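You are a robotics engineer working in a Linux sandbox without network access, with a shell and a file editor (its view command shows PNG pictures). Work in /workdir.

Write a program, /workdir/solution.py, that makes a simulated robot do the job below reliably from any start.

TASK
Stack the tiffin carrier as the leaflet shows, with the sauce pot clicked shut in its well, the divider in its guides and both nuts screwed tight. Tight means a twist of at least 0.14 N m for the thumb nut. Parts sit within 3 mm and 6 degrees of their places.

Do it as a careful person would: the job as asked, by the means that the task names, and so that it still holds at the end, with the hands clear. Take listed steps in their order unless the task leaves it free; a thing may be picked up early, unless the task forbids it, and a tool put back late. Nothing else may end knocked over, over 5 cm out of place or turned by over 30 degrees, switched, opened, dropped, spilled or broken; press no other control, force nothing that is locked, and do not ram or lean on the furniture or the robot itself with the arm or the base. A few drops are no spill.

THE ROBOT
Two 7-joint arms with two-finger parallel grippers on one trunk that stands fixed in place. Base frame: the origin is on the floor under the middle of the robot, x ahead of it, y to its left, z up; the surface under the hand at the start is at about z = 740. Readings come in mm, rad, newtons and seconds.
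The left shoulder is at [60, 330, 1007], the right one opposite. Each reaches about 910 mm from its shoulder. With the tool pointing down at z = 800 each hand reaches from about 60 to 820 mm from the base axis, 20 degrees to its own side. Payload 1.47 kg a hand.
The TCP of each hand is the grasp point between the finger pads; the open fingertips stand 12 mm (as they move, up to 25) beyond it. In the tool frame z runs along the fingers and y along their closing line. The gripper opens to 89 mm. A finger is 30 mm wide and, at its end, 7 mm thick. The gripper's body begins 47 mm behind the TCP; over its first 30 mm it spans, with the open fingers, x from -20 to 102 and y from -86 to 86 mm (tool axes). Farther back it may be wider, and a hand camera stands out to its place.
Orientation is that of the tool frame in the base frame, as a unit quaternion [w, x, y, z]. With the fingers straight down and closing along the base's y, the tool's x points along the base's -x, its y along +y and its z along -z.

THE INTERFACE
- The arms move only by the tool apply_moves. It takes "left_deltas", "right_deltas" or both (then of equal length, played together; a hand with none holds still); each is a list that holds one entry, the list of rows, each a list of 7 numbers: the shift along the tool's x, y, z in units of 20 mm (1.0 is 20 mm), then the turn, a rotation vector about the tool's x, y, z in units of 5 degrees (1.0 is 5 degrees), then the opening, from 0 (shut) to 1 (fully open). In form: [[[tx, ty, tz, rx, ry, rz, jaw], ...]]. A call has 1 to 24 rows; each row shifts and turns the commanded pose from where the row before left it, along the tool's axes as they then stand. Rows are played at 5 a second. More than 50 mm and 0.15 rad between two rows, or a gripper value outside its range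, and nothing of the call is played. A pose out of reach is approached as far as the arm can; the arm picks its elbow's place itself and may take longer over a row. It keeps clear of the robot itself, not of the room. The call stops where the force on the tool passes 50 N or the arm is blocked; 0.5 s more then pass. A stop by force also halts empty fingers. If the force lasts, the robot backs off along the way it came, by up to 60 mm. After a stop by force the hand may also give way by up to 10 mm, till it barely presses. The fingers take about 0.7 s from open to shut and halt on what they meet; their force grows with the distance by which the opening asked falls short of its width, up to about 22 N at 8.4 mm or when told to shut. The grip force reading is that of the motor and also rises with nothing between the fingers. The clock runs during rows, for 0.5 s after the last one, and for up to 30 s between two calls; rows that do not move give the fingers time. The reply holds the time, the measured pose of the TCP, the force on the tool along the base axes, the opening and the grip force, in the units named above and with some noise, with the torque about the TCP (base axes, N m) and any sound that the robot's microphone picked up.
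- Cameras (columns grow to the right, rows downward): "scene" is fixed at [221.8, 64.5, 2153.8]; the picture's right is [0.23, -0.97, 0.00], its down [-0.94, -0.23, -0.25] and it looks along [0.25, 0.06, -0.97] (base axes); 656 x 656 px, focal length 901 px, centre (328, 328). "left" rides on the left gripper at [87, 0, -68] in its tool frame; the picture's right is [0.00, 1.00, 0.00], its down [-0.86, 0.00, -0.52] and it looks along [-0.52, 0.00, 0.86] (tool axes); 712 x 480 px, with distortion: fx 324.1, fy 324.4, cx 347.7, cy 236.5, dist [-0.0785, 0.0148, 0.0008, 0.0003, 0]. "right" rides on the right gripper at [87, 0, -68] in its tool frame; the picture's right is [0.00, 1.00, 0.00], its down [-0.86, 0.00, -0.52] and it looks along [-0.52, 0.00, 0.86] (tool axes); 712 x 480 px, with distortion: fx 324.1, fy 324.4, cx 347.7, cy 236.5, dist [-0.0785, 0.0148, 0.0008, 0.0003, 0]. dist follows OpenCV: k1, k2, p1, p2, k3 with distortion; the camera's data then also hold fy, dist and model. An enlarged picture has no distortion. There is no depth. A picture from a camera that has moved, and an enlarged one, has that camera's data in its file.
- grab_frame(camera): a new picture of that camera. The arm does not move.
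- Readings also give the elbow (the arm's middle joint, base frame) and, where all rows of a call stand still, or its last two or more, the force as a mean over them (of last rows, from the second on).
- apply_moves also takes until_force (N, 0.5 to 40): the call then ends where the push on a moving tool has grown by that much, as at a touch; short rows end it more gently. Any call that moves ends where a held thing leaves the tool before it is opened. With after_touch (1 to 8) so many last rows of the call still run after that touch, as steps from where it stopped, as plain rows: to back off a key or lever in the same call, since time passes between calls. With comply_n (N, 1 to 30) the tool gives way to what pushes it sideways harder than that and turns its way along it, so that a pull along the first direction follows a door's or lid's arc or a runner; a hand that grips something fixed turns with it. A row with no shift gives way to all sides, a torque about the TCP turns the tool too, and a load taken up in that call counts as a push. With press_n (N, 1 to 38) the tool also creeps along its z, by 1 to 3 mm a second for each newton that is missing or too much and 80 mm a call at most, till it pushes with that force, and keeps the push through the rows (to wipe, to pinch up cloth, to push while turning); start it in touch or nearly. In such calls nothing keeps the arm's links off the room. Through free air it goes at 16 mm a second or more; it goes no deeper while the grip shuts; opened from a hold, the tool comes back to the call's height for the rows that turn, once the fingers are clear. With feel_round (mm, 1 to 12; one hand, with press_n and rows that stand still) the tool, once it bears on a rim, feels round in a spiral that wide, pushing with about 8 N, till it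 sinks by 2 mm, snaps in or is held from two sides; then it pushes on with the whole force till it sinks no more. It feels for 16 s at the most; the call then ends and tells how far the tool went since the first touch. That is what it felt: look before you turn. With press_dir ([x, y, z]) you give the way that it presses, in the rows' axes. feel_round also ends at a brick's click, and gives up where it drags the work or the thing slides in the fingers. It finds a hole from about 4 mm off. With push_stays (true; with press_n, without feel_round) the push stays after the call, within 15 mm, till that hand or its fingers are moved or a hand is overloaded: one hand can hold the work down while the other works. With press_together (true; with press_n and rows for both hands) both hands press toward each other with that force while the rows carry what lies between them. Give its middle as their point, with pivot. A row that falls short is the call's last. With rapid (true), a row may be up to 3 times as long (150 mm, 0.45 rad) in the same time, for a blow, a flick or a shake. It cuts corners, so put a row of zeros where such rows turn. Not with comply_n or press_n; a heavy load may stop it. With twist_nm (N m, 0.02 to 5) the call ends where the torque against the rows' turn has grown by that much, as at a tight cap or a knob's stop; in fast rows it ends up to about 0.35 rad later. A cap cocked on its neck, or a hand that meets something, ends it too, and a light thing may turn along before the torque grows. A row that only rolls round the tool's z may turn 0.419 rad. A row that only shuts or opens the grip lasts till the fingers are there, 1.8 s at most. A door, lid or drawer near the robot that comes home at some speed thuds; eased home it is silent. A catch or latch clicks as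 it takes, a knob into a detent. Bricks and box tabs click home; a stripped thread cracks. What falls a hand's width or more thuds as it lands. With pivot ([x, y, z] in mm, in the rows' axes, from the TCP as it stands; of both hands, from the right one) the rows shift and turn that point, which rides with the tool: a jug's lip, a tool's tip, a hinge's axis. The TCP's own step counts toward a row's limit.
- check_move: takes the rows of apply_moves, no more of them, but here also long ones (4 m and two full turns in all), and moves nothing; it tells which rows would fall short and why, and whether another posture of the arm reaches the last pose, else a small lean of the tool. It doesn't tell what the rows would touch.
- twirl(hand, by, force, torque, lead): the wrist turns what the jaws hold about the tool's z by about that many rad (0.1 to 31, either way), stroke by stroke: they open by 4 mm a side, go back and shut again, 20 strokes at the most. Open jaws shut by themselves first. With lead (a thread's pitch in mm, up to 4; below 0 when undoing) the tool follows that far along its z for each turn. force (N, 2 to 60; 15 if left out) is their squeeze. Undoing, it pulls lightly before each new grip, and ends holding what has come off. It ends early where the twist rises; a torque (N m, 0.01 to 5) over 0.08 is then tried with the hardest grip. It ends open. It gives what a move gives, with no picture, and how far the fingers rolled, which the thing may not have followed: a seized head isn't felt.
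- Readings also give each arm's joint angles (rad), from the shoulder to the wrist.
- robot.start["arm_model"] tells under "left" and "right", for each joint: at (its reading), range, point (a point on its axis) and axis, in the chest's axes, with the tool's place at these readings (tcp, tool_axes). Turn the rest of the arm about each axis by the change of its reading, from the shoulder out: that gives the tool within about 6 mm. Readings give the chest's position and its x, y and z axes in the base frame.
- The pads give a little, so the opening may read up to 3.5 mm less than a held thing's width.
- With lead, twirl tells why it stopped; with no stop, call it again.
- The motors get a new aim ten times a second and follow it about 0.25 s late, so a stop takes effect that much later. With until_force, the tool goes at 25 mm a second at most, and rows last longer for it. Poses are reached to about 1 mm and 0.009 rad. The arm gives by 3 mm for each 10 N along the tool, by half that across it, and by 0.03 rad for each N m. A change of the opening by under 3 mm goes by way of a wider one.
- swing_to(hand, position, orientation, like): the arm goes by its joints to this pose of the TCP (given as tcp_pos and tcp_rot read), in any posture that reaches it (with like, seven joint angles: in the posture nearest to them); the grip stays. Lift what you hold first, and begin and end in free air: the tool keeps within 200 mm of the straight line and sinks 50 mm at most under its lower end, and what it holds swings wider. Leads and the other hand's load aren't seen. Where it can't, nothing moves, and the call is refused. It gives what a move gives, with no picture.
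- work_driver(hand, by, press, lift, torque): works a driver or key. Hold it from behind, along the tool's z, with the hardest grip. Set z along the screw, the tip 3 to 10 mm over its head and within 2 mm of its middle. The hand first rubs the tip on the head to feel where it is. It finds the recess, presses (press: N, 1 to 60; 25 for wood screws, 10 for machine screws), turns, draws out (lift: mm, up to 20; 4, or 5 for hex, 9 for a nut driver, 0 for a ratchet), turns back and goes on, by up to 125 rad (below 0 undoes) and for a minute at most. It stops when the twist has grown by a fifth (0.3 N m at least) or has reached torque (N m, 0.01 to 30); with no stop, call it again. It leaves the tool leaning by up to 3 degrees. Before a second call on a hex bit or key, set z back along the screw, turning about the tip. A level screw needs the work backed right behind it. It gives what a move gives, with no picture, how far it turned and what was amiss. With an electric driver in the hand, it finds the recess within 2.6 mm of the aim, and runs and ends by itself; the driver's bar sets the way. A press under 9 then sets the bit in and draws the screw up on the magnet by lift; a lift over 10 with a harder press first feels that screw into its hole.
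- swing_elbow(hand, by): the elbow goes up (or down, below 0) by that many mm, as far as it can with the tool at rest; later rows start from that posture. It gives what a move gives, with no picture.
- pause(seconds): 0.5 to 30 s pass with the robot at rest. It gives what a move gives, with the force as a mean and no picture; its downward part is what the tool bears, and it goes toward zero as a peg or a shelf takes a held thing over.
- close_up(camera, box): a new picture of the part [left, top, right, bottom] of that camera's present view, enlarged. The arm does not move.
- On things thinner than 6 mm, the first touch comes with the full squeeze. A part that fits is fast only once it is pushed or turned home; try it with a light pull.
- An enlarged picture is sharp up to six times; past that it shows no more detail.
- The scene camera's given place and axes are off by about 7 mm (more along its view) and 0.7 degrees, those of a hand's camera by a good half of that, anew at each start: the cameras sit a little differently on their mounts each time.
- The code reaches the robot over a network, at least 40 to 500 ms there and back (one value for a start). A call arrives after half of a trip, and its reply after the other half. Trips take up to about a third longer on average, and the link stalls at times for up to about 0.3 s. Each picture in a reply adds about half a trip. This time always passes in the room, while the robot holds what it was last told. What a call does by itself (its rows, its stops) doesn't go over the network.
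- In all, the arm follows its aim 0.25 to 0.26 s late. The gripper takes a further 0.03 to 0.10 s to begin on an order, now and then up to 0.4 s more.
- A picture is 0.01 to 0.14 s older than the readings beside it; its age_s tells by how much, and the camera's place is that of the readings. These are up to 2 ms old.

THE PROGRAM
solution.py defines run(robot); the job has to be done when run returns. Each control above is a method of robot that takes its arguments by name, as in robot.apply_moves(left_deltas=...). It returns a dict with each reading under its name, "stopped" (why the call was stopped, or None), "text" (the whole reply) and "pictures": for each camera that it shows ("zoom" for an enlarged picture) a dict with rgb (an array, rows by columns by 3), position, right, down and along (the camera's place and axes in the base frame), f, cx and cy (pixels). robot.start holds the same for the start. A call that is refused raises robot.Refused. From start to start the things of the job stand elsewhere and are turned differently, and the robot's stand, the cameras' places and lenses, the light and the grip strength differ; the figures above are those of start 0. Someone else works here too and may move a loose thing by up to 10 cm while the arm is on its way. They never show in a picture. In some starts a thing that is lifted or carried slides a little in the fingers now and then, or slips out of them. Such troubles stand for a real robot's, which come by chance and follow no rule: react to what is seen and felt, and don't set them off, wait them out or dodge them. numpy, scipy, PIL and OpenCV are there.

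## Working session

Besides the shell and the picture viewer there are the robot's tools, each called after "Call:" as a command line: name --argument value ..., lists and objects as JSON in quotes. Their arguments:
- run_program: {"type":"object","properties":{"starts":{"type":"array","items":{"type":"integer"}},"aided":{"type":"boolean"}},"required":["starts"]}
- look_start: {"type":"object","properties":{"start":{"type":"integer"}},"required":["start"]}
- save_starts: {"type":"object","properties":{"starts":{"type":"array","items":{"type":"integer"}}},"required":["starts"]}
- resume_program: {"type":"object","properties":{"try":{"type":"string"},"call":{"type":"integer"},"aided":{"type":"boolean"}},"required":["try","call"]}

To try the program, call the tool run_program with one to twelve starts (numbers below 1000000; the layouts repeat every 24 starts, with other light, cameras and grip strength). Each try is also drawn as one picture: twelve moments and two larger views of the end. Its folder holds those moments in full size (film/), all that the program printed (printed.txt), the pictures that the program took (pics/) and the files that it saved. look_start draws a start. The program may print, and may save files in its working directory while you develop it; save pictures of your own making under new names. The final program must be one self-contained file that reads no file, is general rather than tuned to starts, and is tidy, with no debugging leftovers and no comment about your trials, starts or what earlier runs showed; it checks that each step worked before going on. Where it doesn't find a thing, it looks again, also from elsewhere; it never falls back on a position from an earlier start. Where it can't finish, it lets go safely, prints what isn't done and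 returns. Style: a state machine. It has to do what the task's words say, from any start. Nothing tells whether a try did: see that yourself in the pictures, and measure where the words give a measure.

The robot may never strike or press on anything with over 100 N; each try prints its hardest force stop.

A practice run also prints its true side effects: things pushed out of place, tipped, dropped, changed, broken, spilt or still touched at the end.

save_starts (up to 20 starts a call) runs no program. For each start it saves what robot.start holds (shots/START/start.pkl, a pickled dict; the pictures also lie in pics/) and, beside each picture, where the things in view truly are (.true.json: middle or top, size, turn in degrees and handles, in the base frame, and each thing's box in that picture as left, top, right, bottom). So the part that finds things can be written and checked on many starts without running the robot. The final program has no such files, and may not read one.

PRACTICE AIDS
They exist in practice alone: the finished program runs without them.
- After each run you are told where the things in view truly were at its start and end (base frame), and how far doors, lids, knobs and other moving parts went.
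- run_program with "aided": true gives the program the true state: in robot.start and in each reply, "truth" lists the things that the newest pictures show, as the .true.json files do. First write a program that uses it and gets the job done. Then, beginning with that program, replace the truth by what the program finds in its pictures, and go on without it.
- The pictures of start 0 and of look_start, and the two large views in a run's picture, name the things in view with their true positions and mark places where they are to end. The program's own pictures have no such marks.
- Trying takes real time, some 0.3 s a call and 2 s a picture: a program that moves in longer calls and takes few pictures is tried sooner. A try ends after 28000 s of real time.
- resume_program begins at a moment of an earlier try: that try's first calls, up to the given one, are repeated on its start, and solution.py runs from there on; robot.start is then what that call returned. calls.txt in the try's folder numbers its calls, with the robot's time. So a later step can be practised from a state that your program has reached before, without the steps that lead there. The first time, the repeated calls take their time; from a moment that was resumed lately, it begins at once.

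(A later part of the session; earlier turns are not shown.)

```bash
cd /workdir; ls; wc -l src/*.py; cat src/a_base.py src/b_parts.py
```

```text
build.py
dev
pics
runs
shots
solution.py
src
src_v1
src_v2
src_v3
start0
summ.py
  111 src/a_base.py
  259 src/b_parts.py
  439 src/c_vision.py
  120 src/d_room.py
  396 src/e_arm.py
  154 src/f_plan.py
  464 src/g_job.py
 1943 total
"""Stack the tiffin carrier in the leaflet's order and screw its two nuts tight.

Lengths are in mm and angles in rad. A pose is a 4 x 4 matrix. A part's own frame has its origin
in the middle of its underside, z up, and x along its ears or its length.
"""
import itertools
from dataclasses import dataclass, field
from enum import Enum, auto

import cv2
import numpy as np
from scipy import ndimage
from scipy.spatial.transform import Rotation

TABLE_Z = 740.0
WORK_X = (240.0, 1000.0)
WORK_Y = (-380.0, 620.0)
X_AXIS, Y_AXIS, Z_AXIS = np.eye(3)
DEG = np.pi / 180


class Trouble(Exception):
    """A step did not go as it should; the message says what was seen or felt.

    `remedy` is the state to go on with, where the usual recovery would not help.
    """

    def __init__(self, message, remedy=None):
        super().__init__(message)
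        self.remedy = remedy


# ------------------------------------------------------------------------------------ geometry

def unit(v):
    return v / np.maximum(np.linalg.norm(v, axis=-1, keepdims=True), 1e-12)


def wrap(angle, period=2 * np.pi):
    return (angle + period / 2) % period - period / 2


def turn(rotvec):
    return cv2.Rodrigues(np.asarray(rotvec, float))[0]


def rotvec_of(rotation):
    return Rotation.from_matrix(rotation[:3, :3]).as_rotvec()


def pose(position=(0, 0, 0), rotation=None):
    matrix = np.eye(4)
    matrix[:3, 3] = position
    if rotation is not None:
        matrix[:3, :3] = rotation
    return matrix


def level_pose(position, yaw=0.0):
    return pose(position, turn(Z_AXIS * yaw))


def inverse(matrix):
    return pose(-matrix[:3, :3].T @ matrix[:3, 3], matrix[:3, :3].T)


def moved(matrix, points):
    return np.asarray(points) @ matrix[:3, :3].T + matrix[:3, 3]


def shifted(matrix, shift):
    return pose(matrix[:3, 3] + shift, matrix[:3, :3])


def raised(matrix, height):
    return shifted(matrix, Z_AXIS * height)


def yaw_of(matrix):
    return np.arctan2(matrix[1, 0], matrix[0, 0])


def tilt_of(matrix):
    return np.arccos(np.clip(matrix[2, 2], -1, 1))


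def between(start, end, share):
    rotation = start[:3, :3] @ turn(share * rotvec_of(inverse(start) @ end))
    return pose(start[:3, 3] + share * (end[:3, 3] - start[:3, 3]), rotation)


def alike(one, other, distance, angle):
    step = inverse(one) @ other
    return np.linalg.norm(step[:3, 3]) < distance and np.linalg.norm(rotvec_of(step)) < angle


def ring(radius, z, count=24, first=0.0, last=2 * np.pi):
    angles = first + (np.arange(count) + 0.5) / count * (last - first)
    return np.stack([radius * np.cos(angles), radius * np.sin(angles), np.full(count, float(z))], 1)


def tool_down(heading, lean=0.0, towards=0.0):
    """Fingers down, camera side at `heading`, the tips leaning out by `lean` at azimuth `towards`."""
    axis = np.array([np.sin(towards), -np.cos(towards), 0.0])
    return turn(axis * lean) @ turn(Z_AXIS * heading) @ np.diag([1.0, -1.0, -1.0])


def tip_reach(opening):
    """How far the fingertips stand beyond the TCP; they swing on 55 mm links."""
    return np.sqrt(55.0 ** 2 - (opening / 2 - 8.6) ** 2) - 29.7


# --------------------------------------------------------------------------------------- parts

POST_X, POST_RADIUS, POST_TOP = 69.0, 3.0, 184.0
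PLATE_TOP = 8.0
TIN_HEIGHT, TIN_INSIDE, TIN_OUTSIDE, EAR_TOP = 45.0, 54.0, 56.3, 40.0
TIN_PITCH, TIN_FLOOR = 41.0, 4.0
HOLE_RADIUS = 4.25
BAR_TOP = 3.5
THREAD_PITCH, THREAD_RUN, NUT_TORQUE = 1.0, 6.7, 0.22


@dataclass
class Edge:
    """Points on a visible edge, its direction, the way off the part, and the part's colour there."""
    points: np.ndarray
    along: np.ndarray
    outward: np.ndarray
    colour: str


def arc(radius, z, colour, count=40, span=(0.0, 2 * np.pi), x=0.0, hollow=False):
    points = ring(radius, z, count, *span)
    outward = unit(points * [1, 1, 0])
    return Edge(points + X_AXIS * x, np.cross(Z_AXIS, outward), -outward if hollow else outward, colour)


def segment(start, end, outward, colour, count=8):
    start, end = np.array(start, float), np.array(end, float)
    points = start + (np.arange(count)[:, None] + 0.5) / count * (end - start)
    return Edge(points, np.tile(unit(end - start), (count, 1)),
                np.tile(np.array(outward, float), (count, 1)), colour)


def facing(eye, radius, x=0.0):
    """The span of angles of an upright cylinder's side that the eye sees."""
    middle = np.arctan2(eye[1], eye[0] - x)
    half = np.arccos(min(1.0, radius / max(np.hypot(eye[0] - x, eye[1]), 1e-6)))
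    return middle - half, middle + half


def flanks(eye, radius, bottom, top, colour, count, x=0.0):
    sides = [np.array([np.cos(a), np.sin(a), 0.0]) for a in facing(eye, radius, x)]
    return [segment(side * radius + [x, 0, bottom], side * radius + [x, 0, top], side, colour, count)
            for side in sides]


def cylinder(eye, radius, bottom, top, colour):
    first, last = facing(eye, radius)
    edges = [arc(radius, top, colour, 36, (last, first + 2 * np.pi))]
    if last - first > 0.3:
        edges.append(arc(radius, bottom, colour, 24, (first, last)))
    if np.hypot(eye[0], eye[1]) > 0.4 * eye[2] + radius:
        edges += flanks(eye, radius, bottom, top, colour, 4)
    return edges


def lug(side, start, end, half_width, z, holed=True):
    """A flat steel end that reaches along x, with the post's hole in it."""
    edges = [segment([side * end, 1 - half_width, z], [side * end, half_width - 1, z],
                     X_AXIS * side, 'steel')]
    edges += [segment([side * start, y * half_width, z], [side * (end - 1), y * half_width, z],
                      Y_AXIS * y, 'steel') for y in (-1, 1)]
    if holed:
        edges.append(arc(HOLE_RADIUS, z, 'steel', 18, x=side * POST_X, hollow=True))
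    return edges


def post_edges(eye, lowest, places=(-POST_X, POST_X)):
    edges = []
    for x in places:
        edges += flanks(eye, POST_RADIUS, lowest, POST_TOP - 3, 'any', 16, x)
        edges.append(arc(2, POST_TOP, 'any', 16, x=x))
    return edges


def frame_edges(eye):
    edges = [arc(60, 6.7, 'steel', 30, (a + 0.3, a + np.pi - 0.3)) for a in (0, np.pi)]
    for side in (-1, 1):
        edges += lug(side, 62, 81, 13, 6, holed=False)
    return edges + post_edges(eye, 30)


def tin_edges(eye):
    edges = [arc(TIN_INSIDE, TIN_HEIGHT, 'cream', 80)]
    for side in (-1, 1):
        edges += lug(side, 61, 80, 11, EAR_TOP)
    return edges


def pot_edges(eye):
    return cylinder(eye, 18, 0, 25, 'orange') + [arc(16.5, 25, 'any', 36), arc(18, 25, 'any', 16, facing(eye, 24))]


def stopper_edges(eye):
    return cylinder(eye, 18, 6.3, 14.1, 'blue') + [arc(17.5, 14.6, 'any', 14, facing(eye, 24))]


def nut_edges(eye):
    return cylinder(eye, 12.5, 7, 17, 'gold') + [arc(3.35, 17, 'any', 14),
                                                 arc(12.5, 17, 'any', 14, facing(eye, 18))]


def lid_edges(eye):
    return cylinder(eye, 16.8, 11, 23.7, 'navy') + [arc(56, 6, 'cream', 70)]


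def brow(eye, centre, radius, along, half, outward, colour):
    """The outline of a rounded edge that runs `half` mm either way from `centre`."""
    normal = unit(np.cross(along, eye - centre))
    normal *= np.sign(normal @ outward)
    middle = centre + radius * normal
    return segment(middle - half * along, middle + half * along, normal, colour, 12)


def handle_edges(eye):
    edges = []
    for side in (-1, 1):
        hidden_to = side * (eye[0] + (side * 35.5 - eye[0]) * (eye[2] - BAR_TOP) / (eye[2] - 41))
        if hidden_to < 78:
            edges += lug(side, max(42, hidden_to), 81, 12, BAR_TOP, holed=hidden_to < 63)
        z = 39 if side * eye[1] < 9 else 31
        edges.append(brow(eye, np.array([0, side * 5, z]), 4, X_AXIS, 26, Y_AXIS * side, 'wood'))
        if side * eye[0] > 40:
            edges += [segment([side * x, -7, 39], [side * x, 7, 39], -X_AXIS * side, colour, 12)
                      for x, colour in ((32.5, 'steel'), (35.5, 'any'))]
        elif side * eye[0] < -20:
            edges.append(brow(eye, np.array([side * 28.5, 0, 39]), 4, Y_AXIS, 4.5, X_AXIS * side, 'wood'))
    return edges


def divider_edges(eye):
    """The outline of a plate; its lower edge, which stands in a slot, is left out."""
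    edges = []
    for side in (-1, 1):
        if side * eye[1] < 1.5:
            edges.append(segment([-47, side * 1.5, 34], [47, side * 1.5, 34], Y_AXIS * side, 'red', 24))
        else:
            edges += [segment([end * 37, side * 1.5, 0], [end * 47, side * 1.5, 0], -Z_AXIS, 'red', 4)
                      for end in (-1, 1)]
        if side * eye[0] < 49:
            edges.append(segment([side * 49, -1, 33.5], [side * 49, 1, 33.5], X_AXIS * side, 'red', 4))
        else:
            edges.append(segment([side * 49, -1, 0.5], [side * 49, 1, 0.5], X_AXIS * side, 'red', 4))
        for face in (-1, 1):
            end_seen, face_seen = side * eye[0] > 49, face * eye[1] > 1.5
            if end_seen != face_seen:
                edges.append(segment([side * 49, face * 1.5, 3], [side * 49, face * 1.5, 31],
                                     Y_AXIS * face if end_seen else X_AXIS * side, 'red'))
    return edges


@dataclass(frozen=True)
class Grip:
    """How to take a part: its width there, the fingertips' height, and spots as (x, y, heading)."""
    width: float
    tips: float
    spots: tuple
    margin: float = 9.0

    def tools(self, lean=0.0):
        """The tool's poses in the part's frame, the tips leaning out to the camera's side."""
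        for x, y, heading in self.spots:
            rotation = tool_down(heading, lean, heading)
            ahead = min(9, 25 * np.sin(lean)) * np.cos(lean)
            tips = [x + ahead * np.cos(heading), y + ahead * np.sin(heading), self.tips + 15 * np.sin(lean)]
            yield pose(tips - rotation[:, 2] * tip_reach(self.width), rotation)


def by_rim(*angles):
    spots = [(54.3 * np.cos(a), 54.3 * np.sin(a), a + side) for a in np.radians([*angles, *np.add(angles, 180)])
             for side in (-np.pi / 2, np.pi / 2)]
    return Grip(4.8, 24.0, tuple(spots))


def all_round(width, tips):
    return Grip(width, tips, tuple((0, 0, heading) for heading in np.arange(24) * 15 * DEG))


def across(width, tips, heading=0.0):
    return Grip(width, tips, ((0, 0, heading), (0, 0, heading + np.pi)))


@dataclass(frozen=True)
class Kind:
    """What is known of a part: its look, its bulk as upright cylinders (x, radius, top), its grips."""
    name: str
    colour: str
    edges: object
    bulk: tuple
    grips: tuple = ()
    round: bool = False

    @property
    def radius(self):
        return max(abs(x) + radius for x, radius, _ in self.bulk)

    @property
    def height(self):
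        return max(top for _, _, top in self.bulk)

    @property
    def outline(self):
        return np.vstack([ring(radius, z, 12) + X_AXIS * x for x, radius, top in self.bulk for z in (0, top)])


TIN_BULK = ((0, 57, 45), (-POST_X, 15, 40), (POST_X, 15, 40))
FRAME = Kind('frame', 'steel', frame_edges, ((0, 60, 8), (-POST_X, 16, 6), (POST_X, 16, 6),
                                             (-POST_X, 3, POST_TOP), (POST_X, 3, POST_TOP)))
GREEN_TIN = Kind('green tin', 'green', tin_edges, TIN_BULK, (by_rim(90),))
YELLOW_TIN = Kind('yellow tin', 'gold', tin_edges, TIN_BULK, (by_rim(60, 120),))
PINK_TIN = Kind('pink tin', 'pink', tin_edges, TIN_BULK, (by_rim(90),))
POT = Kind('sauce pot', 'orange', pot_edges, ((0, 18, 25),), (all_round(36, 10),), True)
STOPPER = Kind('stopper', 'blue', stopper_edges, ((0, 18, 15),), (all_round(36, 7.3),), True)
DIVIDER = Kind('divider', 'red', divider_edges, tuple((x, 6, 34) for x in range(-44, 45, 11)), (across(3, 17),))
LID = Kind('lid', 'navy', lid_edges, ((0, 56, 6), (0, 17, 24)), (all_round(33.6, 9),), True)
HANDLE = Kind('handle', 'wood', handle_edges,
              tuple((x, 14, 43 if abs(x) < 30 else 4) for x in range(-69, 70, 23)),
              (across(18, 24), across(71, 18, np.pi / 2)))
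NUT = Kind('nut', 'gold', nut_edges, ((0, 12.5, 17),), (all_round(25, 7),), True)
TINS = (GREEN_TIN, YELLOW_TIN, PINK_TIN)


@dataclass(frozen=True)
class Step:
    """One step of the leaflet: a part and its seat, in the frame's axes.

    The part is led to its seat by `guide`, which it first meets `entry` mm higher up. A tin's foot
    then has to find the tin that it `nests` in. `push` is the force that seats the part.
    """
    kind: Kind
    guide: Kind
    z: float
    entry: float
    nests: Kind = None
    x: float = 0.0
    yaw: float = 0.0
    push: float = 3.0


def tin_step(level):
    z = PLATE_TOP + level * TIN_PITCH
    return Step(TINS[level], FRAME, z, POST_TOP - z - EAR_TOP + 2.5, TINS[level - 1] if level else None)


LID_Z = PLATE_TOP + 3 * TIN_PITCH
HANDLE_Z = LID_Z + 24
NUT_Z = HANDLE_Z + 4.2
STEPS = (
    tin_step(0),
    Step(POT, GREEN_TIN, PLATE_TOP + TIN_FLOOR, 7),
    Step(STOPPER, POT, PLATE_TOP + TIN_FLOOR + 25 - 6.3, 6.3, push=14.0),
    tin_step(1),
    Step(DIVIDER, YELLOW_TIN, PLATE_TOP + TIN_PITCH + TIN_FLOOR, 36, yaw=np.pi / 2),
    tin_step(2),
    Step(LID, PINK_TIN, LID_Z, 4),
    Step(HANDLE, FRAME, HANDLE_Z, POST_TOP - HANDLE_Z),
    *(Step(NUT, FRAME, NUT_Z, POST_TOP - NUT_Z, x=x) for x in (-POST_X, POST_X)),
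)
```

```bash
cd /workdir; cat src/c_vision.py
```

```text
# -------------------------------------------------------------------------------------- vision

# Colours as (hue, hue tolerance, least and most saturation) in log(R/G), log(B/G) from neutral.
COLOURS = {
    'table': (-53, 22, 0.125, 0.28), 'steel': (0, 360, -1, 0.105), 'cream': (0, 360, -1, 0.125),
    'wood': (-42, 11, 0.36, 0.72), 'orange': (-54, 11, 0.76, 9), 'gold': (-79, 12, 0.55, 9),
    'red': (-10, 13, 0.62, 9), 'pink': (4, 20, 0.27, 0.66), 'green': (-146, 20, 0.27, 9),
    'blue': (134, 22, 0.42, 9), 'navy': (128, 28, 0.16, 0.42),
}
TABLE_TINT = np.array([0.115, -0.155])


def log_tint(rgb):
    logs = np.log(rgb + 4.0)
    return np.stack([logs[..., 0] - logs[..., 1], logs[..., 2] - logs[..., 1]], -1)


def grid_points(x_range, y_range, z, cell):
    xs, ys = np.arange(*x_range, cell), np.arange(*y_range, cell)
    return np.stack([*np.meshgrid(xs, ys, indexing='ij'), np.full((len(xs), len(ys)), float(z))], -1)


def gripper_boxes(opening):
    """What a hand camera sees of its own gripper, as ranges along the tool's axes."""
    half, tip = opening / 2, tip_reach(opening)
    boxes = [((-22, 22), (-54, 54), (-50, -44))]
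    for side in (-1, 1):
        boxes += [((-16, 16), (side * (half - 0.5), side * (half + 14)), (tip - 40, tip + 1)),
                  ((-14, 14), (side * (half / 2), side * (half + 32)), (-46, tip - 37))]
    return boxes


class View:
    """A picture, with the place of its camera and what may hide things in it.

    That is the hand's own gripper, and `screens`: upright cylinders as (x, y, radius, top).
    """

    def __init__(self, shot, camera, neutral=(0.0, 0.0), tool=None, opening=0.0):
        self.rgb = cv2.GaussianBlur(np.asarray(shot['rgb'], np.float32), (0, 0), 0.9)
        self.size = np.array(self.rgb.shape[1::-1])
        self.camera, self.neutral, self.tool, self.screens = camera, np.array(neutral), tool, ()
        self.focal = np.array([shot['f'], shot.get('fy', shot['f'])])
        self.centre = np.array([shot['cx'], shot['cy']]) - 0.5
        self.dist = np.array(shot['dist'], float) if 'dist' in shot else np.zeros(5)
        self.mask = np.zeros(self.rgb.shape[:2], np.uint8)
        for box in gripper_boxes(opening) if tool is not None else ():
            self.hide(moved(tool, list(itertools.product(*box))))

    @property
    def eye(self):
        return self.camera[:3, 3]

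    def depth(self, points):
        return (points - self.eye) @ self.camera[:3, 2]

    def project(self, points):
        local = (points - self.eye) @ self.camera[:3, :3]
        flat = local[..., :2] / np.maximum(local[..., 2:], 1e-3)
        r2 = np.minimum((flat ** 2).sum(-1, keepdims=True), 4.0)
        return self.centre + self.focal * flat * (1 + self.dist[0] * r2 + self.dist[1] * r2 ** 2)

    def inside(self, pixels, margin=0):
        return ((pixels >= margin) & (pixels <= self.size - 1 - margin)).all(-1)

    def hidden(self, pixels):
        """Which pixels show this camera's own fingers or gripper body."""
        columns, rows = np.clip(np.rint(pixels), 0, self.size - 1).astype(int).T
        return self.mask[rows, columns].T > 0

    def hide(self, points):
        """Count the outline of these points as hidden."""
        corners = np.clip(self.project(points), -3e4, 3e4).astype(np.int32)
        cv2.fillConvexPoly(self.mask, cv2.convexHull(corners), 1)

    def screened(self, points, x, y, radius, top):
        """Which points lie behind the wall of an upright cylinder."""
        start, ray = points[..., :2] - (x, y), self.eye - points
        a, b, c = (ray[..., :2] ** 2).sum(-1), (start * ray[..., :2]).sum(-1), (start ** 2).sum(-1) - radius ** 2
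        share = (-b - np.sign(c) * np.sqrt(np.abs(b * b - a * c))) / np.maximum(a, 1e-9)
        return (b * b > a * c) & (share > 0) & (share < 1) & (points[..., 2] + share * ray[..., 2] < top)

    def shows(self, points, margin=2):
        pixels = self.project(points)
        shown = self.inside(pixels, margin) & ~self.hidden(pixels)
        for screen in self.screens:
            shown &= ~self.screened(points, *screen)
        return shown

    def sample(self, pixels):
        grid = pixels.astype(np.float32).reshape(len(pixels), -1, 2)
        colours = cv2.remap(self.rgb, grid, None, cv2.INTER_LINEAR, borderMode=cv2.BORDER_REPLICATE)
        return colours.reshape(pixels.shape[:-1] + (3,))

    def likeness(self, rgb, colour):
        """How much each of these pixels has the named colour, from 0 to 1."""
        hue, tolerance, least, most = COLOURS[colour]
        tint = log_tint(rgb) - self.neutral
        strength = np.hypot(tint[..., 0], tint[..., 1])
        off = np.abs(wrap(np.arctan2(tint[..., 1], tint[..., 0]) / DEG - hue, 360))
        margins = [(tolerance - off) / 6, (strength - least) / 0.05, (most - strength) / 0.05]
        return np.clip(0.5 + np.minimum.reduce(margins), 0, 1)

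    def share(self, points, colour):
        """The share of these points that have the colour; nan if too few of them show."""
        seen = self.shows(points)
        if seen.sum() < max(3, 0.25 * len(points)):
            return np.nan
        return float(self.likeness(self.sample(self.project(points[seen])), colour).mean())


class Plan:
    """A view redrawn as seen from straight above, true to scale at one height."""

    def __init__(self, view, z, cell=1.5):
        self.view, self.z, self.cell = view, z, cell
        rough = grid_points(WORK_X, WORK_Y, z, 20)
        hits = rough[view.inside(view.project(rough))]
        if not len(hits):
            hits = rough[0, :1]
        self.points = grid_points(*zip(hits.min(0)[:2] - 20, hits.max(0)[:2] + 20), z, cell)
        pixels = view.project(self.points)
        self.seen = view.shows(self.points, 0)
        self.rgb = view.sample(pixels)

    def likeness(self, colour):
        return self.view.likeness(self.rgb, colour).astype(np.float32) * self.seen

    def blobs(self, colour):
        """Each patch of the colour that lies wholly in view, as (middle, yaw, length, width, area)."""
        labels, count = ndimage.label(self.likeness(colour) > 0.5, np.ones((3, 3)))
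        rim = ~ndimage.binary_erosion(self.seen)
        for number, box in enumerate(ndimage.find_objects(labels), 1):
            patch = labels[box] == number
            if patch.sum() * self.cell ** 2 < 80 or (patch & rim[box]).sum() * self.cell > 12:
                continue
            middle, (length, width), angle = cv2.minAreaRect(self.points[box][patch][:, :2].astype(np.float32))
            if width > length:
                length, width, angle = width, length, angle + 90
            yield (np.array([*middle, self.z]), angle * DEG, length + self.cell, width + self.cell,
                   patch.sum() * self.cell ** 2)

    def discs(self, radius):
        """The middles of uncoloured discs of this radius, the clearest first."""
        steps = np.arange(-round((radius + 10) / self.cell), round((radius + 10) / self.cell) + 1)
        distance = np.hypot(*np.meshgrid(steps, steps)) * self.cell
        plain, seen = self.likeness('cream'), self.seen.astype(np.float32)
        shares = []
        for low, high in ((radius - 22, radius - 2), (radius + 2, radius + 9)):
            band = ((distance > low) & (distance < high)).astype(np.float32)
            total, count = (cv2.filter2D(a, -1, band, borderType=cv2.BORDER_CONSTANT) for a in (plain, seen))
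            shares.append(np.where(count > 0.7 * band.sum(), total / np.maximum(count, 1), np.nan))
        score = np.nan_to_num(shares[0] - shares[1])
        peaks = (score > 0.45) & (score == ndimage.maximum_filter(score, int(60 / self.cell)))
        return self.points[peaks][np.argsort(-score[peaks])]


def ear_yaw(view, middle):
    """The direction of the two steel ears round this point, and how plainly they show."""
    patch = np.array([[x, y, 0.0] for x in (-77, -74, -63, 63, 74, 77) for y in (-8, -4, 4, 8)])
    beside = np.array([[x, y, 0.0] for x in (-76, -68, 68, 76) for y in (-18, 18)])
    yaws = np.arange(0, np.pi, 2 * DEG)
    scores = np.array([[view.share(moved(level_pose(middle, yaw), marks), 'cream')
                        for marks in (patch, beside)] for yaw in yaws])
    scores = ndimage.uniform_filter1d(np.nan_to_num(scores[:, 0] - 0.7 * scores[:, 1]), 3, mode='wrap')
    return yaws[scores.argmax()], scores.max()


def tin_colour(view, place):
    """Which tin this is, by the colour of its outside; None if too little of that shows."""
    first, last = facing(moved(inverse(place), view.eye), TIN_OUTSIDE)
    wall = moved(place, np.vstack([ring(TIN_OUTSIDE, z, 30, first, last) for z in (10, 20, 30)]))
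    shares = np.nan_to_num([view.share(wall, kind.colour) for kind in TINS])
    return TINS[shares.argmax()] if shares.max() > 0.15 else None


def neutral_tint(view):
    """The tint that grey things have in this camera, taken from the table's wood."""
    plan = Plan(view, TABLE_Z, 8)
    tints = log_tint(plan.rgb[plan.seen])
    tints = tints[(np.abs(tints - [0.29, -0.29]) < 0.21).all(1)]
    table = np.median(tints, 0)
    return np.median(tints[np.linalg.norm(tints - table, axis=1) < 0.06], 0) - TABLE_TINT


def spot(view, kind):
    """Rough poses of all parts on the table that may be of this kind."""
    found = []
    if kind is FRAME:
        for middle in Plan(view, TABLE_Z + PLATE_TOP).discs(60):
            yaw, score = ear_yaw(view, middle)
            place = level_pose([*middle[:2], TABLE_Z], yaw)
            if score > 0.25 and tin_colour(view, place) is None:
                found.append(place)
    elif kind in TINS:
        for middle in Plan(view, TABLE_Z + TIN_HEIGHT).discs(TIN_INSIDE):
            yaw, score = ear_yaw(view, middle - Z_AXIS * (TIN_HEIGHT - EAR_TOP))
            place = level_pose([*middle[:2], TABLE_Z], yaw)
            if score > 0.25 and tin_colour(view, place) in (kind, None):
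                found.append(place)
    else:
        z, lengths, widths, filled = BLOB_SHAPES[kind]
        for middle, yaw, length, width, area in Plan(view, TABLE_Z + z).blobs(kind.colour):
            place = level_pose([*middle[:2], TABLE_Z + (HOLDER_FLOOR if kind is DIVIDER else 0)], yaw)
            if (lengths[0] < length < lengths[1] and widths[0] < width < widths[1]
                    and area > filled * length * width and surroundings_fit(view, kind, place)):
                found.append(place)
    return found


# For parts found by their colour: its height, the range of length and width, and the filled share.
BLOB_SHAPES = {
    POT: (12.5, (30, 70), (27, 46), 0.5), STOPPER: (10, (30, 50), (28, 44), 0.6),
    NUT: (12, (20, 42), (19, 33), 0.6), LID: (15, (27, 58), (24, 42), 0.5),
    HANDLE: (35, (50, 80), (10, 38), 0.55), DIVIDER: (18, (75, 150), (1.5, 55), 0.3),
}
HOLDER_FLOOR = 4.0


def surroundings_fit(view, kind, place):
    if kind is LID:
        return view.share(moved(place, ring(42, 6)), 'cream') > 0.6
    if kind is HANDLE:
        bar = [[side * x, y, BAR_TOP] for side in (-1, 1) for x in (50, 55, 60) for y in (-5, 0, 5)]
        return view.share(moved(place, bar), 'cream') > 0.3
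    around = moved(place, ring(kind.radius + 12, kind.height / 2))
    return view.share(around, kind.colour) < 0.2 and view.share(around, 'table') > 0.3


def spot_carrier(view, top):
    """Rough poses of the frame under a tin whose underside is at the height `top`."""
    found = []
    for middle in Plan(view, top + TIN_HEIGHT).discs(TIN_INSIDE):
        yaw, score = ear_yaw(view, middle - Z_AXIS * (TIN_HEIGHT - EAR_TOP))
        if score > 0.25:
            found.append(level_pose([*middle[:2], TABLE_Z], yaw))
    return found


def edge_points(edges, place, eye):
    return moved(place, np.vstack([edge.points for edge in edges(moved(inverse(place), eye))]))


class Trace:
    """The edge strength that a view shows across each edge point of a model at a guessed pose."""
    STEP = 0.5

    def __init__(self, view, edges, place, reach):
        groups = edges(moved(inverse(place), view.eye))
        points = moved(place, np.vstack([g.points for g in groups]))
        along, outward = (np.vstack([getattr(g, key) for g in groups]) @ place[:3, :3].T
                          for key in ('along', 'outward'))
        colours = np.concatenate([[g.colour] * len(g.points) for g in groups])
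        pixels = view.project(points)
        normals = unit(view.project(points + 0.05 * along) - pixels) @ np.array([[0, 1], [-1, 0]])
        normals *= np.sign(((view.project(points + 0.05 * outward) - pixels) * normals).sum(1))[:, None]
        keep = view.shows(points, 6)
        self.view, self.points, self.pixels, self.normals = view, points[keep], pixels[keep], normals[keep]
        self.per_mm = view.focal[0] / np.maximum(view.depth(self.points), 20)
        self.half = int((reach * self.per_mm.max(initial=1) + 4) / self.STEP)
        self.offsets = np.arange(-self.half, self.half + 1) * self.STEP
        self.strength = np.zeros((0, len(self.offsets)))
        if keep.any():
            self.strength = self._strength(colours[keep])

    def _strength(self, colours):
        lines = self.pixels[:, None] + self.offsets[None, :, None] * self.normals[:, None]
        rgb = self.view.sample(lines)
        slope = np.linalg.norm(ndimage.gaussian_filter1d(rgb, 1.5, axis=1, order=1), axis=2) / self.STEP
        strength = slope / (0.02 * rgb.mean(2) + 1.0)
        for colour in set(colours) - {'any'}:
            rows = colours == colour
            like = self.view.likeness(ndimage.uniform_filter1d(rgb[rows], 3, axis=1), colour)
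            weight = (0.25 + 0.75 * np.roll(like, 6, 1)) * (1 - 0.6 * np.roll(like, -6, 1))
            strength[rows] *= ndimage.gaussian_filter1d(weight, 4, axis=1)
        self.slope = slope
        return strength * self.view.inside(lines, 2)

    def gain(self, twists, origin):
        """Pixels that each point moves across its edge for a unit of each twist about `origin`."""
        speeds = twists[:, None, :3] + np.cross(twists[:, None, 3:], self.points - origin)
        shift = self.view.project(self.points + 1e-3 * speeds) - self.pixels
        return (shift * self.normals).sum(-1).T / 1e-3

    def support(self, shifts, slack):
        """How well the edges show if the points move by each column of `shifts`."""
        width = max(1, int(slack * np.median(self.per_mm) / self.STEP))
        soft = self.strength / (self.strength + 1.5)
        soft = ndimage.uniform_filter1d(ndimage.maximum_filter1d(soft, width, axis=1), width, axis=1)
        index = np.clip(np.rint(shifts / self.STEP).astype(int) + self.half, 0, 2 * self.half)
        return np.take_along_axis(soft, index, 1).sum(0)

    def nearest(self, reach):
        """The offset of the likeliest edge near each point, and whether there is one."""
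        spread = np.maximum(reach * self.per_mm, 2.0)[:, None]
        peaks = (self.slope >= np.roll(self.slope, 1, 1)) & (self.slope >= np.roll(self.slope, -1, 1))
        score = peaks * np.sqrt(self.strength) * np.exp(-(self.offsets / spread) ** 2)
        best = np.clip(score.argmax(1), 1, 2 * self.half - 1)
        left, middle, right = (np.take_along_axis(self.slope, best[:, None] + k, 1)[:, 0] for k in (-1, 0, 1))
        fine = np.clip(0.5 * (left - right) / np.minimum(left - 2 * middle + right, -1e-6), -1, 1)
        return self.offsets[best] + fine * self.STEP, score.max(1) > 0.4


def freedom(axes, shift=(0, 0, 0), rotation=(0, 0, 0)):
    """Twists along and about the given axes, each as large as the pose may be off that way."""
    twists = [np.r_[axes[:3, k] * size, 0, 0, 0] for k, size in enumerate(shift) if size]
    return np.array(twists + [np.r_[0, 0, 0, axes[:3, k] * size] for k, size in enumerate(rotation) if size])


def twisted(place, twist, origin):
    spin = turn(twist[3:])
    return pose(origin + twist[:3] + spin @ (place[:3, 3] - origin), spin @ place[:3, :3])


def search(views, edges, place, twists, origin, reach):
    """The pose on a grid over the given twists at which the model's edges show best."""
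    steps = np.linspace(-1, 1, 41 if len(twists) < 3 else 21)
    grid = np.array(list(itertools.product(steps, repeat=len(twists))))
    support = -0.5 * (grid ** 2).sum(1)
    for view in views:
        trace = Trace(view, edges, place, 1.8 * reach)
        if len(trace.points):
            support += trace.support(trace.gain(twists, origin) @ grid.T, reach * (steps[1] - steps[0]))
    return twisted(place, grid[support.argmax()] @ twists, origin)


def edge_rows(trace, reach):
    """Each point's offset from its edge in pixels, and the weight that it deserves."""
    offsets, found = trace.nearest(reach)
    sigma = np.maximum(0.5, 0.3 * reach * trace.per_mm)
    return offsets, found / (sigma * (1 + (offsets / sigma) ** 2 / 4))


def fit(views, edges, guess, loose, fine=None, origin=None):
    """Fit a model to the views: a search over the twists `loose`, then least squares over `fine`.

    Returns the pose and the share of the model's visible edges that the pictures bear out.
    """
    origin = guess[:3, 3] if origin is None else origin
    fine = loose if fine is None else fine
    reach = np.linalg.norm(loose[:, :3], axis=1).max()
    place = search(views, edges, guess, loose, origin, reach)
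    place = search(views, edges, place, 0.3 * loose, origin, 0.3 * reach)
    total, agree = np.zeros(len(fine)), []
    for reach in (1.2, 0.8, 0.6, 0.4, 0.4):
        rows, wanted, agree = [np.eye(len(fine))], [-total], []
        for trace in (Trace(view, edges, place, 2 * reach) for view in views):
            if len(trace.points):
                offsets, weights = edge_rows(trace, reach)
                rows.append(trace.gain(fine, origin) * weights[:, None])
                wanted.append(offsets * weights)
                agree += list((weights > 0) & (np.abs(offsets) < np.maximum(1.2, 0.35 * trace.per_mm)))
        step = np.linalg.lstsq(np.vstack(rows), np.concatenate(wanted), rcond=None)[0]
        total += step
        place = twisted(place, step @ fine, origin)
    return place, np.sum(agree) / max(len(agree), 30)


def on_table(kind, slack=6.0):
    """The ways in which a rough pose of a part that stands level may be off."""
    return freedom(np.eye(3), (slack, slack, 0), (0, 0, 0 if kind.round else slack / kind.radius))


def fit_roughly(view, kind, guess, slack):
    """Fit a part that stands level to a view whose camera may be off along its own axis too."""
    place = fit([view], kind.edges, guess, on_table(kind, slack))[0]
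    return fit([view], kind.edges, place, freedom(view.camera, (slack / 3, slack / 3, 1.2 * slack)),
               freedom(np.eye(3), (slack, slack, slack), np.array([0.002, 0.002, 0.01]) * slack))


def adjust_camera(views, edges, places):
    """One adjustment of a camera's mount, and of the pose of the part that it saw.

    `places` are the part's poses as fitted in each view alone. Returns the common pose and the
    share of the edges that agree with it; the views take over the new mount.
    """
    mount = inverse(views[0].tool) @ views[0].camera
    place = level_pose([*np.mean([p[:2, 3] for p in places], 0), TABLE_Z], yaw_of(places[0]))
    of_part = freedom(np.eye(3), (20, 20, 0.3), (0, 0, 0.1))
    traces = [Trace(view, edges, alone, 1.2) for view, alone in zip(views, places)]
    sightings = []
    for trace, alone in zip(traces, places):
        offsets, weights = edge_rows(trace, 0.5)
        sightings.append((moved(inverse(alone), trace.points), trace.pixels + offsets[:, None] * trace.normals,
                          0.15 * weights))
    total = np.zeros(10)
    for _ in range(4):
        rows, wanted, agree = [np.eye(10)], [-total], []
        for view, trace, (points, seen, weights) in zip(views, traces, sightings):
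            trace.points = moved(place, points)
            trace.pixels = view.project(trace.points)
            offsets = ((seen - trace.pixels) * trace.normals).sum(1)
            of_camera = freedom(view.camera, (5, 5, 5), (0.01, 0.01, 0.01))
            gains = [trace.gain(of_part, place[:3, 3]), -trace.gain(of_camera, view.eye)]
            rows.append(np.hstack(gains) * weights[:, None])
            wanted.append(offsets * weights)
            agree += list(np.abs(offsets) < 0.5 * trace.per_mm)
        step = np.linalg.lstsq(np.vstack(rows), np.concatenate(wanted), rcond=None)[0]
        total += step
        place = twisted(place, step[:4] @ of_part, place[:3, 3])
        mount = mount @ pose(5 * step[4:7], turn(0.01 * step[7:]))
        for view in views:
            view.camera = view.tool @ mount
    return place, np.mean(agree)


def calibrate(views, tin):
    """Correct the views' camera from how they show a tin; returns the share of edges that agree."""
    for slack in (15, 4, 2, 1):
        places = [fit_roughly(view, PINK_TIN, tin, slack)[0] for view in views]
        tin, agreement = adjust_camera(views, tin_edges, places)
    return agreement


def clarity(view, edges, place):
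    """How strongly the model's edges show at this pose."""
    trace = Trace(view, edges, place, 1.0)
    near = np.abs(trace.offsets) <= 0.35 * trace.per_mm[:, None]
    return np.log1p(trace.strength * near).max(1).sum() / max(len(near), 30)


def slides(kind, tool, hold, size):
    """The twists by which a part may slide along the pads, out of them, and tip between them.

    A tin turns as its curved wall slides along. The divider is seen edge on, so its tipping does not show.
    """
    along, out, tip = freedom(tool, (size, 0, size), (0, 0.02 * size, 0))
    if kind in TINS:
        along[3:] = tool[:3, 2] * size / hold[1, 3]
    return np.array([along, out] if kind is DIVIDER else [along, out, tip])


def read_hold(view, kind, guess, slack):
    """A held part's pose in the tool's frame as the picture has it, and how well the edges agree."""
    fine = np.vstack([slides(kind, view.tool, guess, 2), freedom(view.tool, (0.5, 0.3, 0), (0.01, 0, 0.01))])
    place, agreement = fit([view], kind.edges, view.tool @ guess, slides(kind, view.tool, guess, slack), fine,
                           view.tool[:3, 3])
    return inverse(view.tool) @ place, agreement
```

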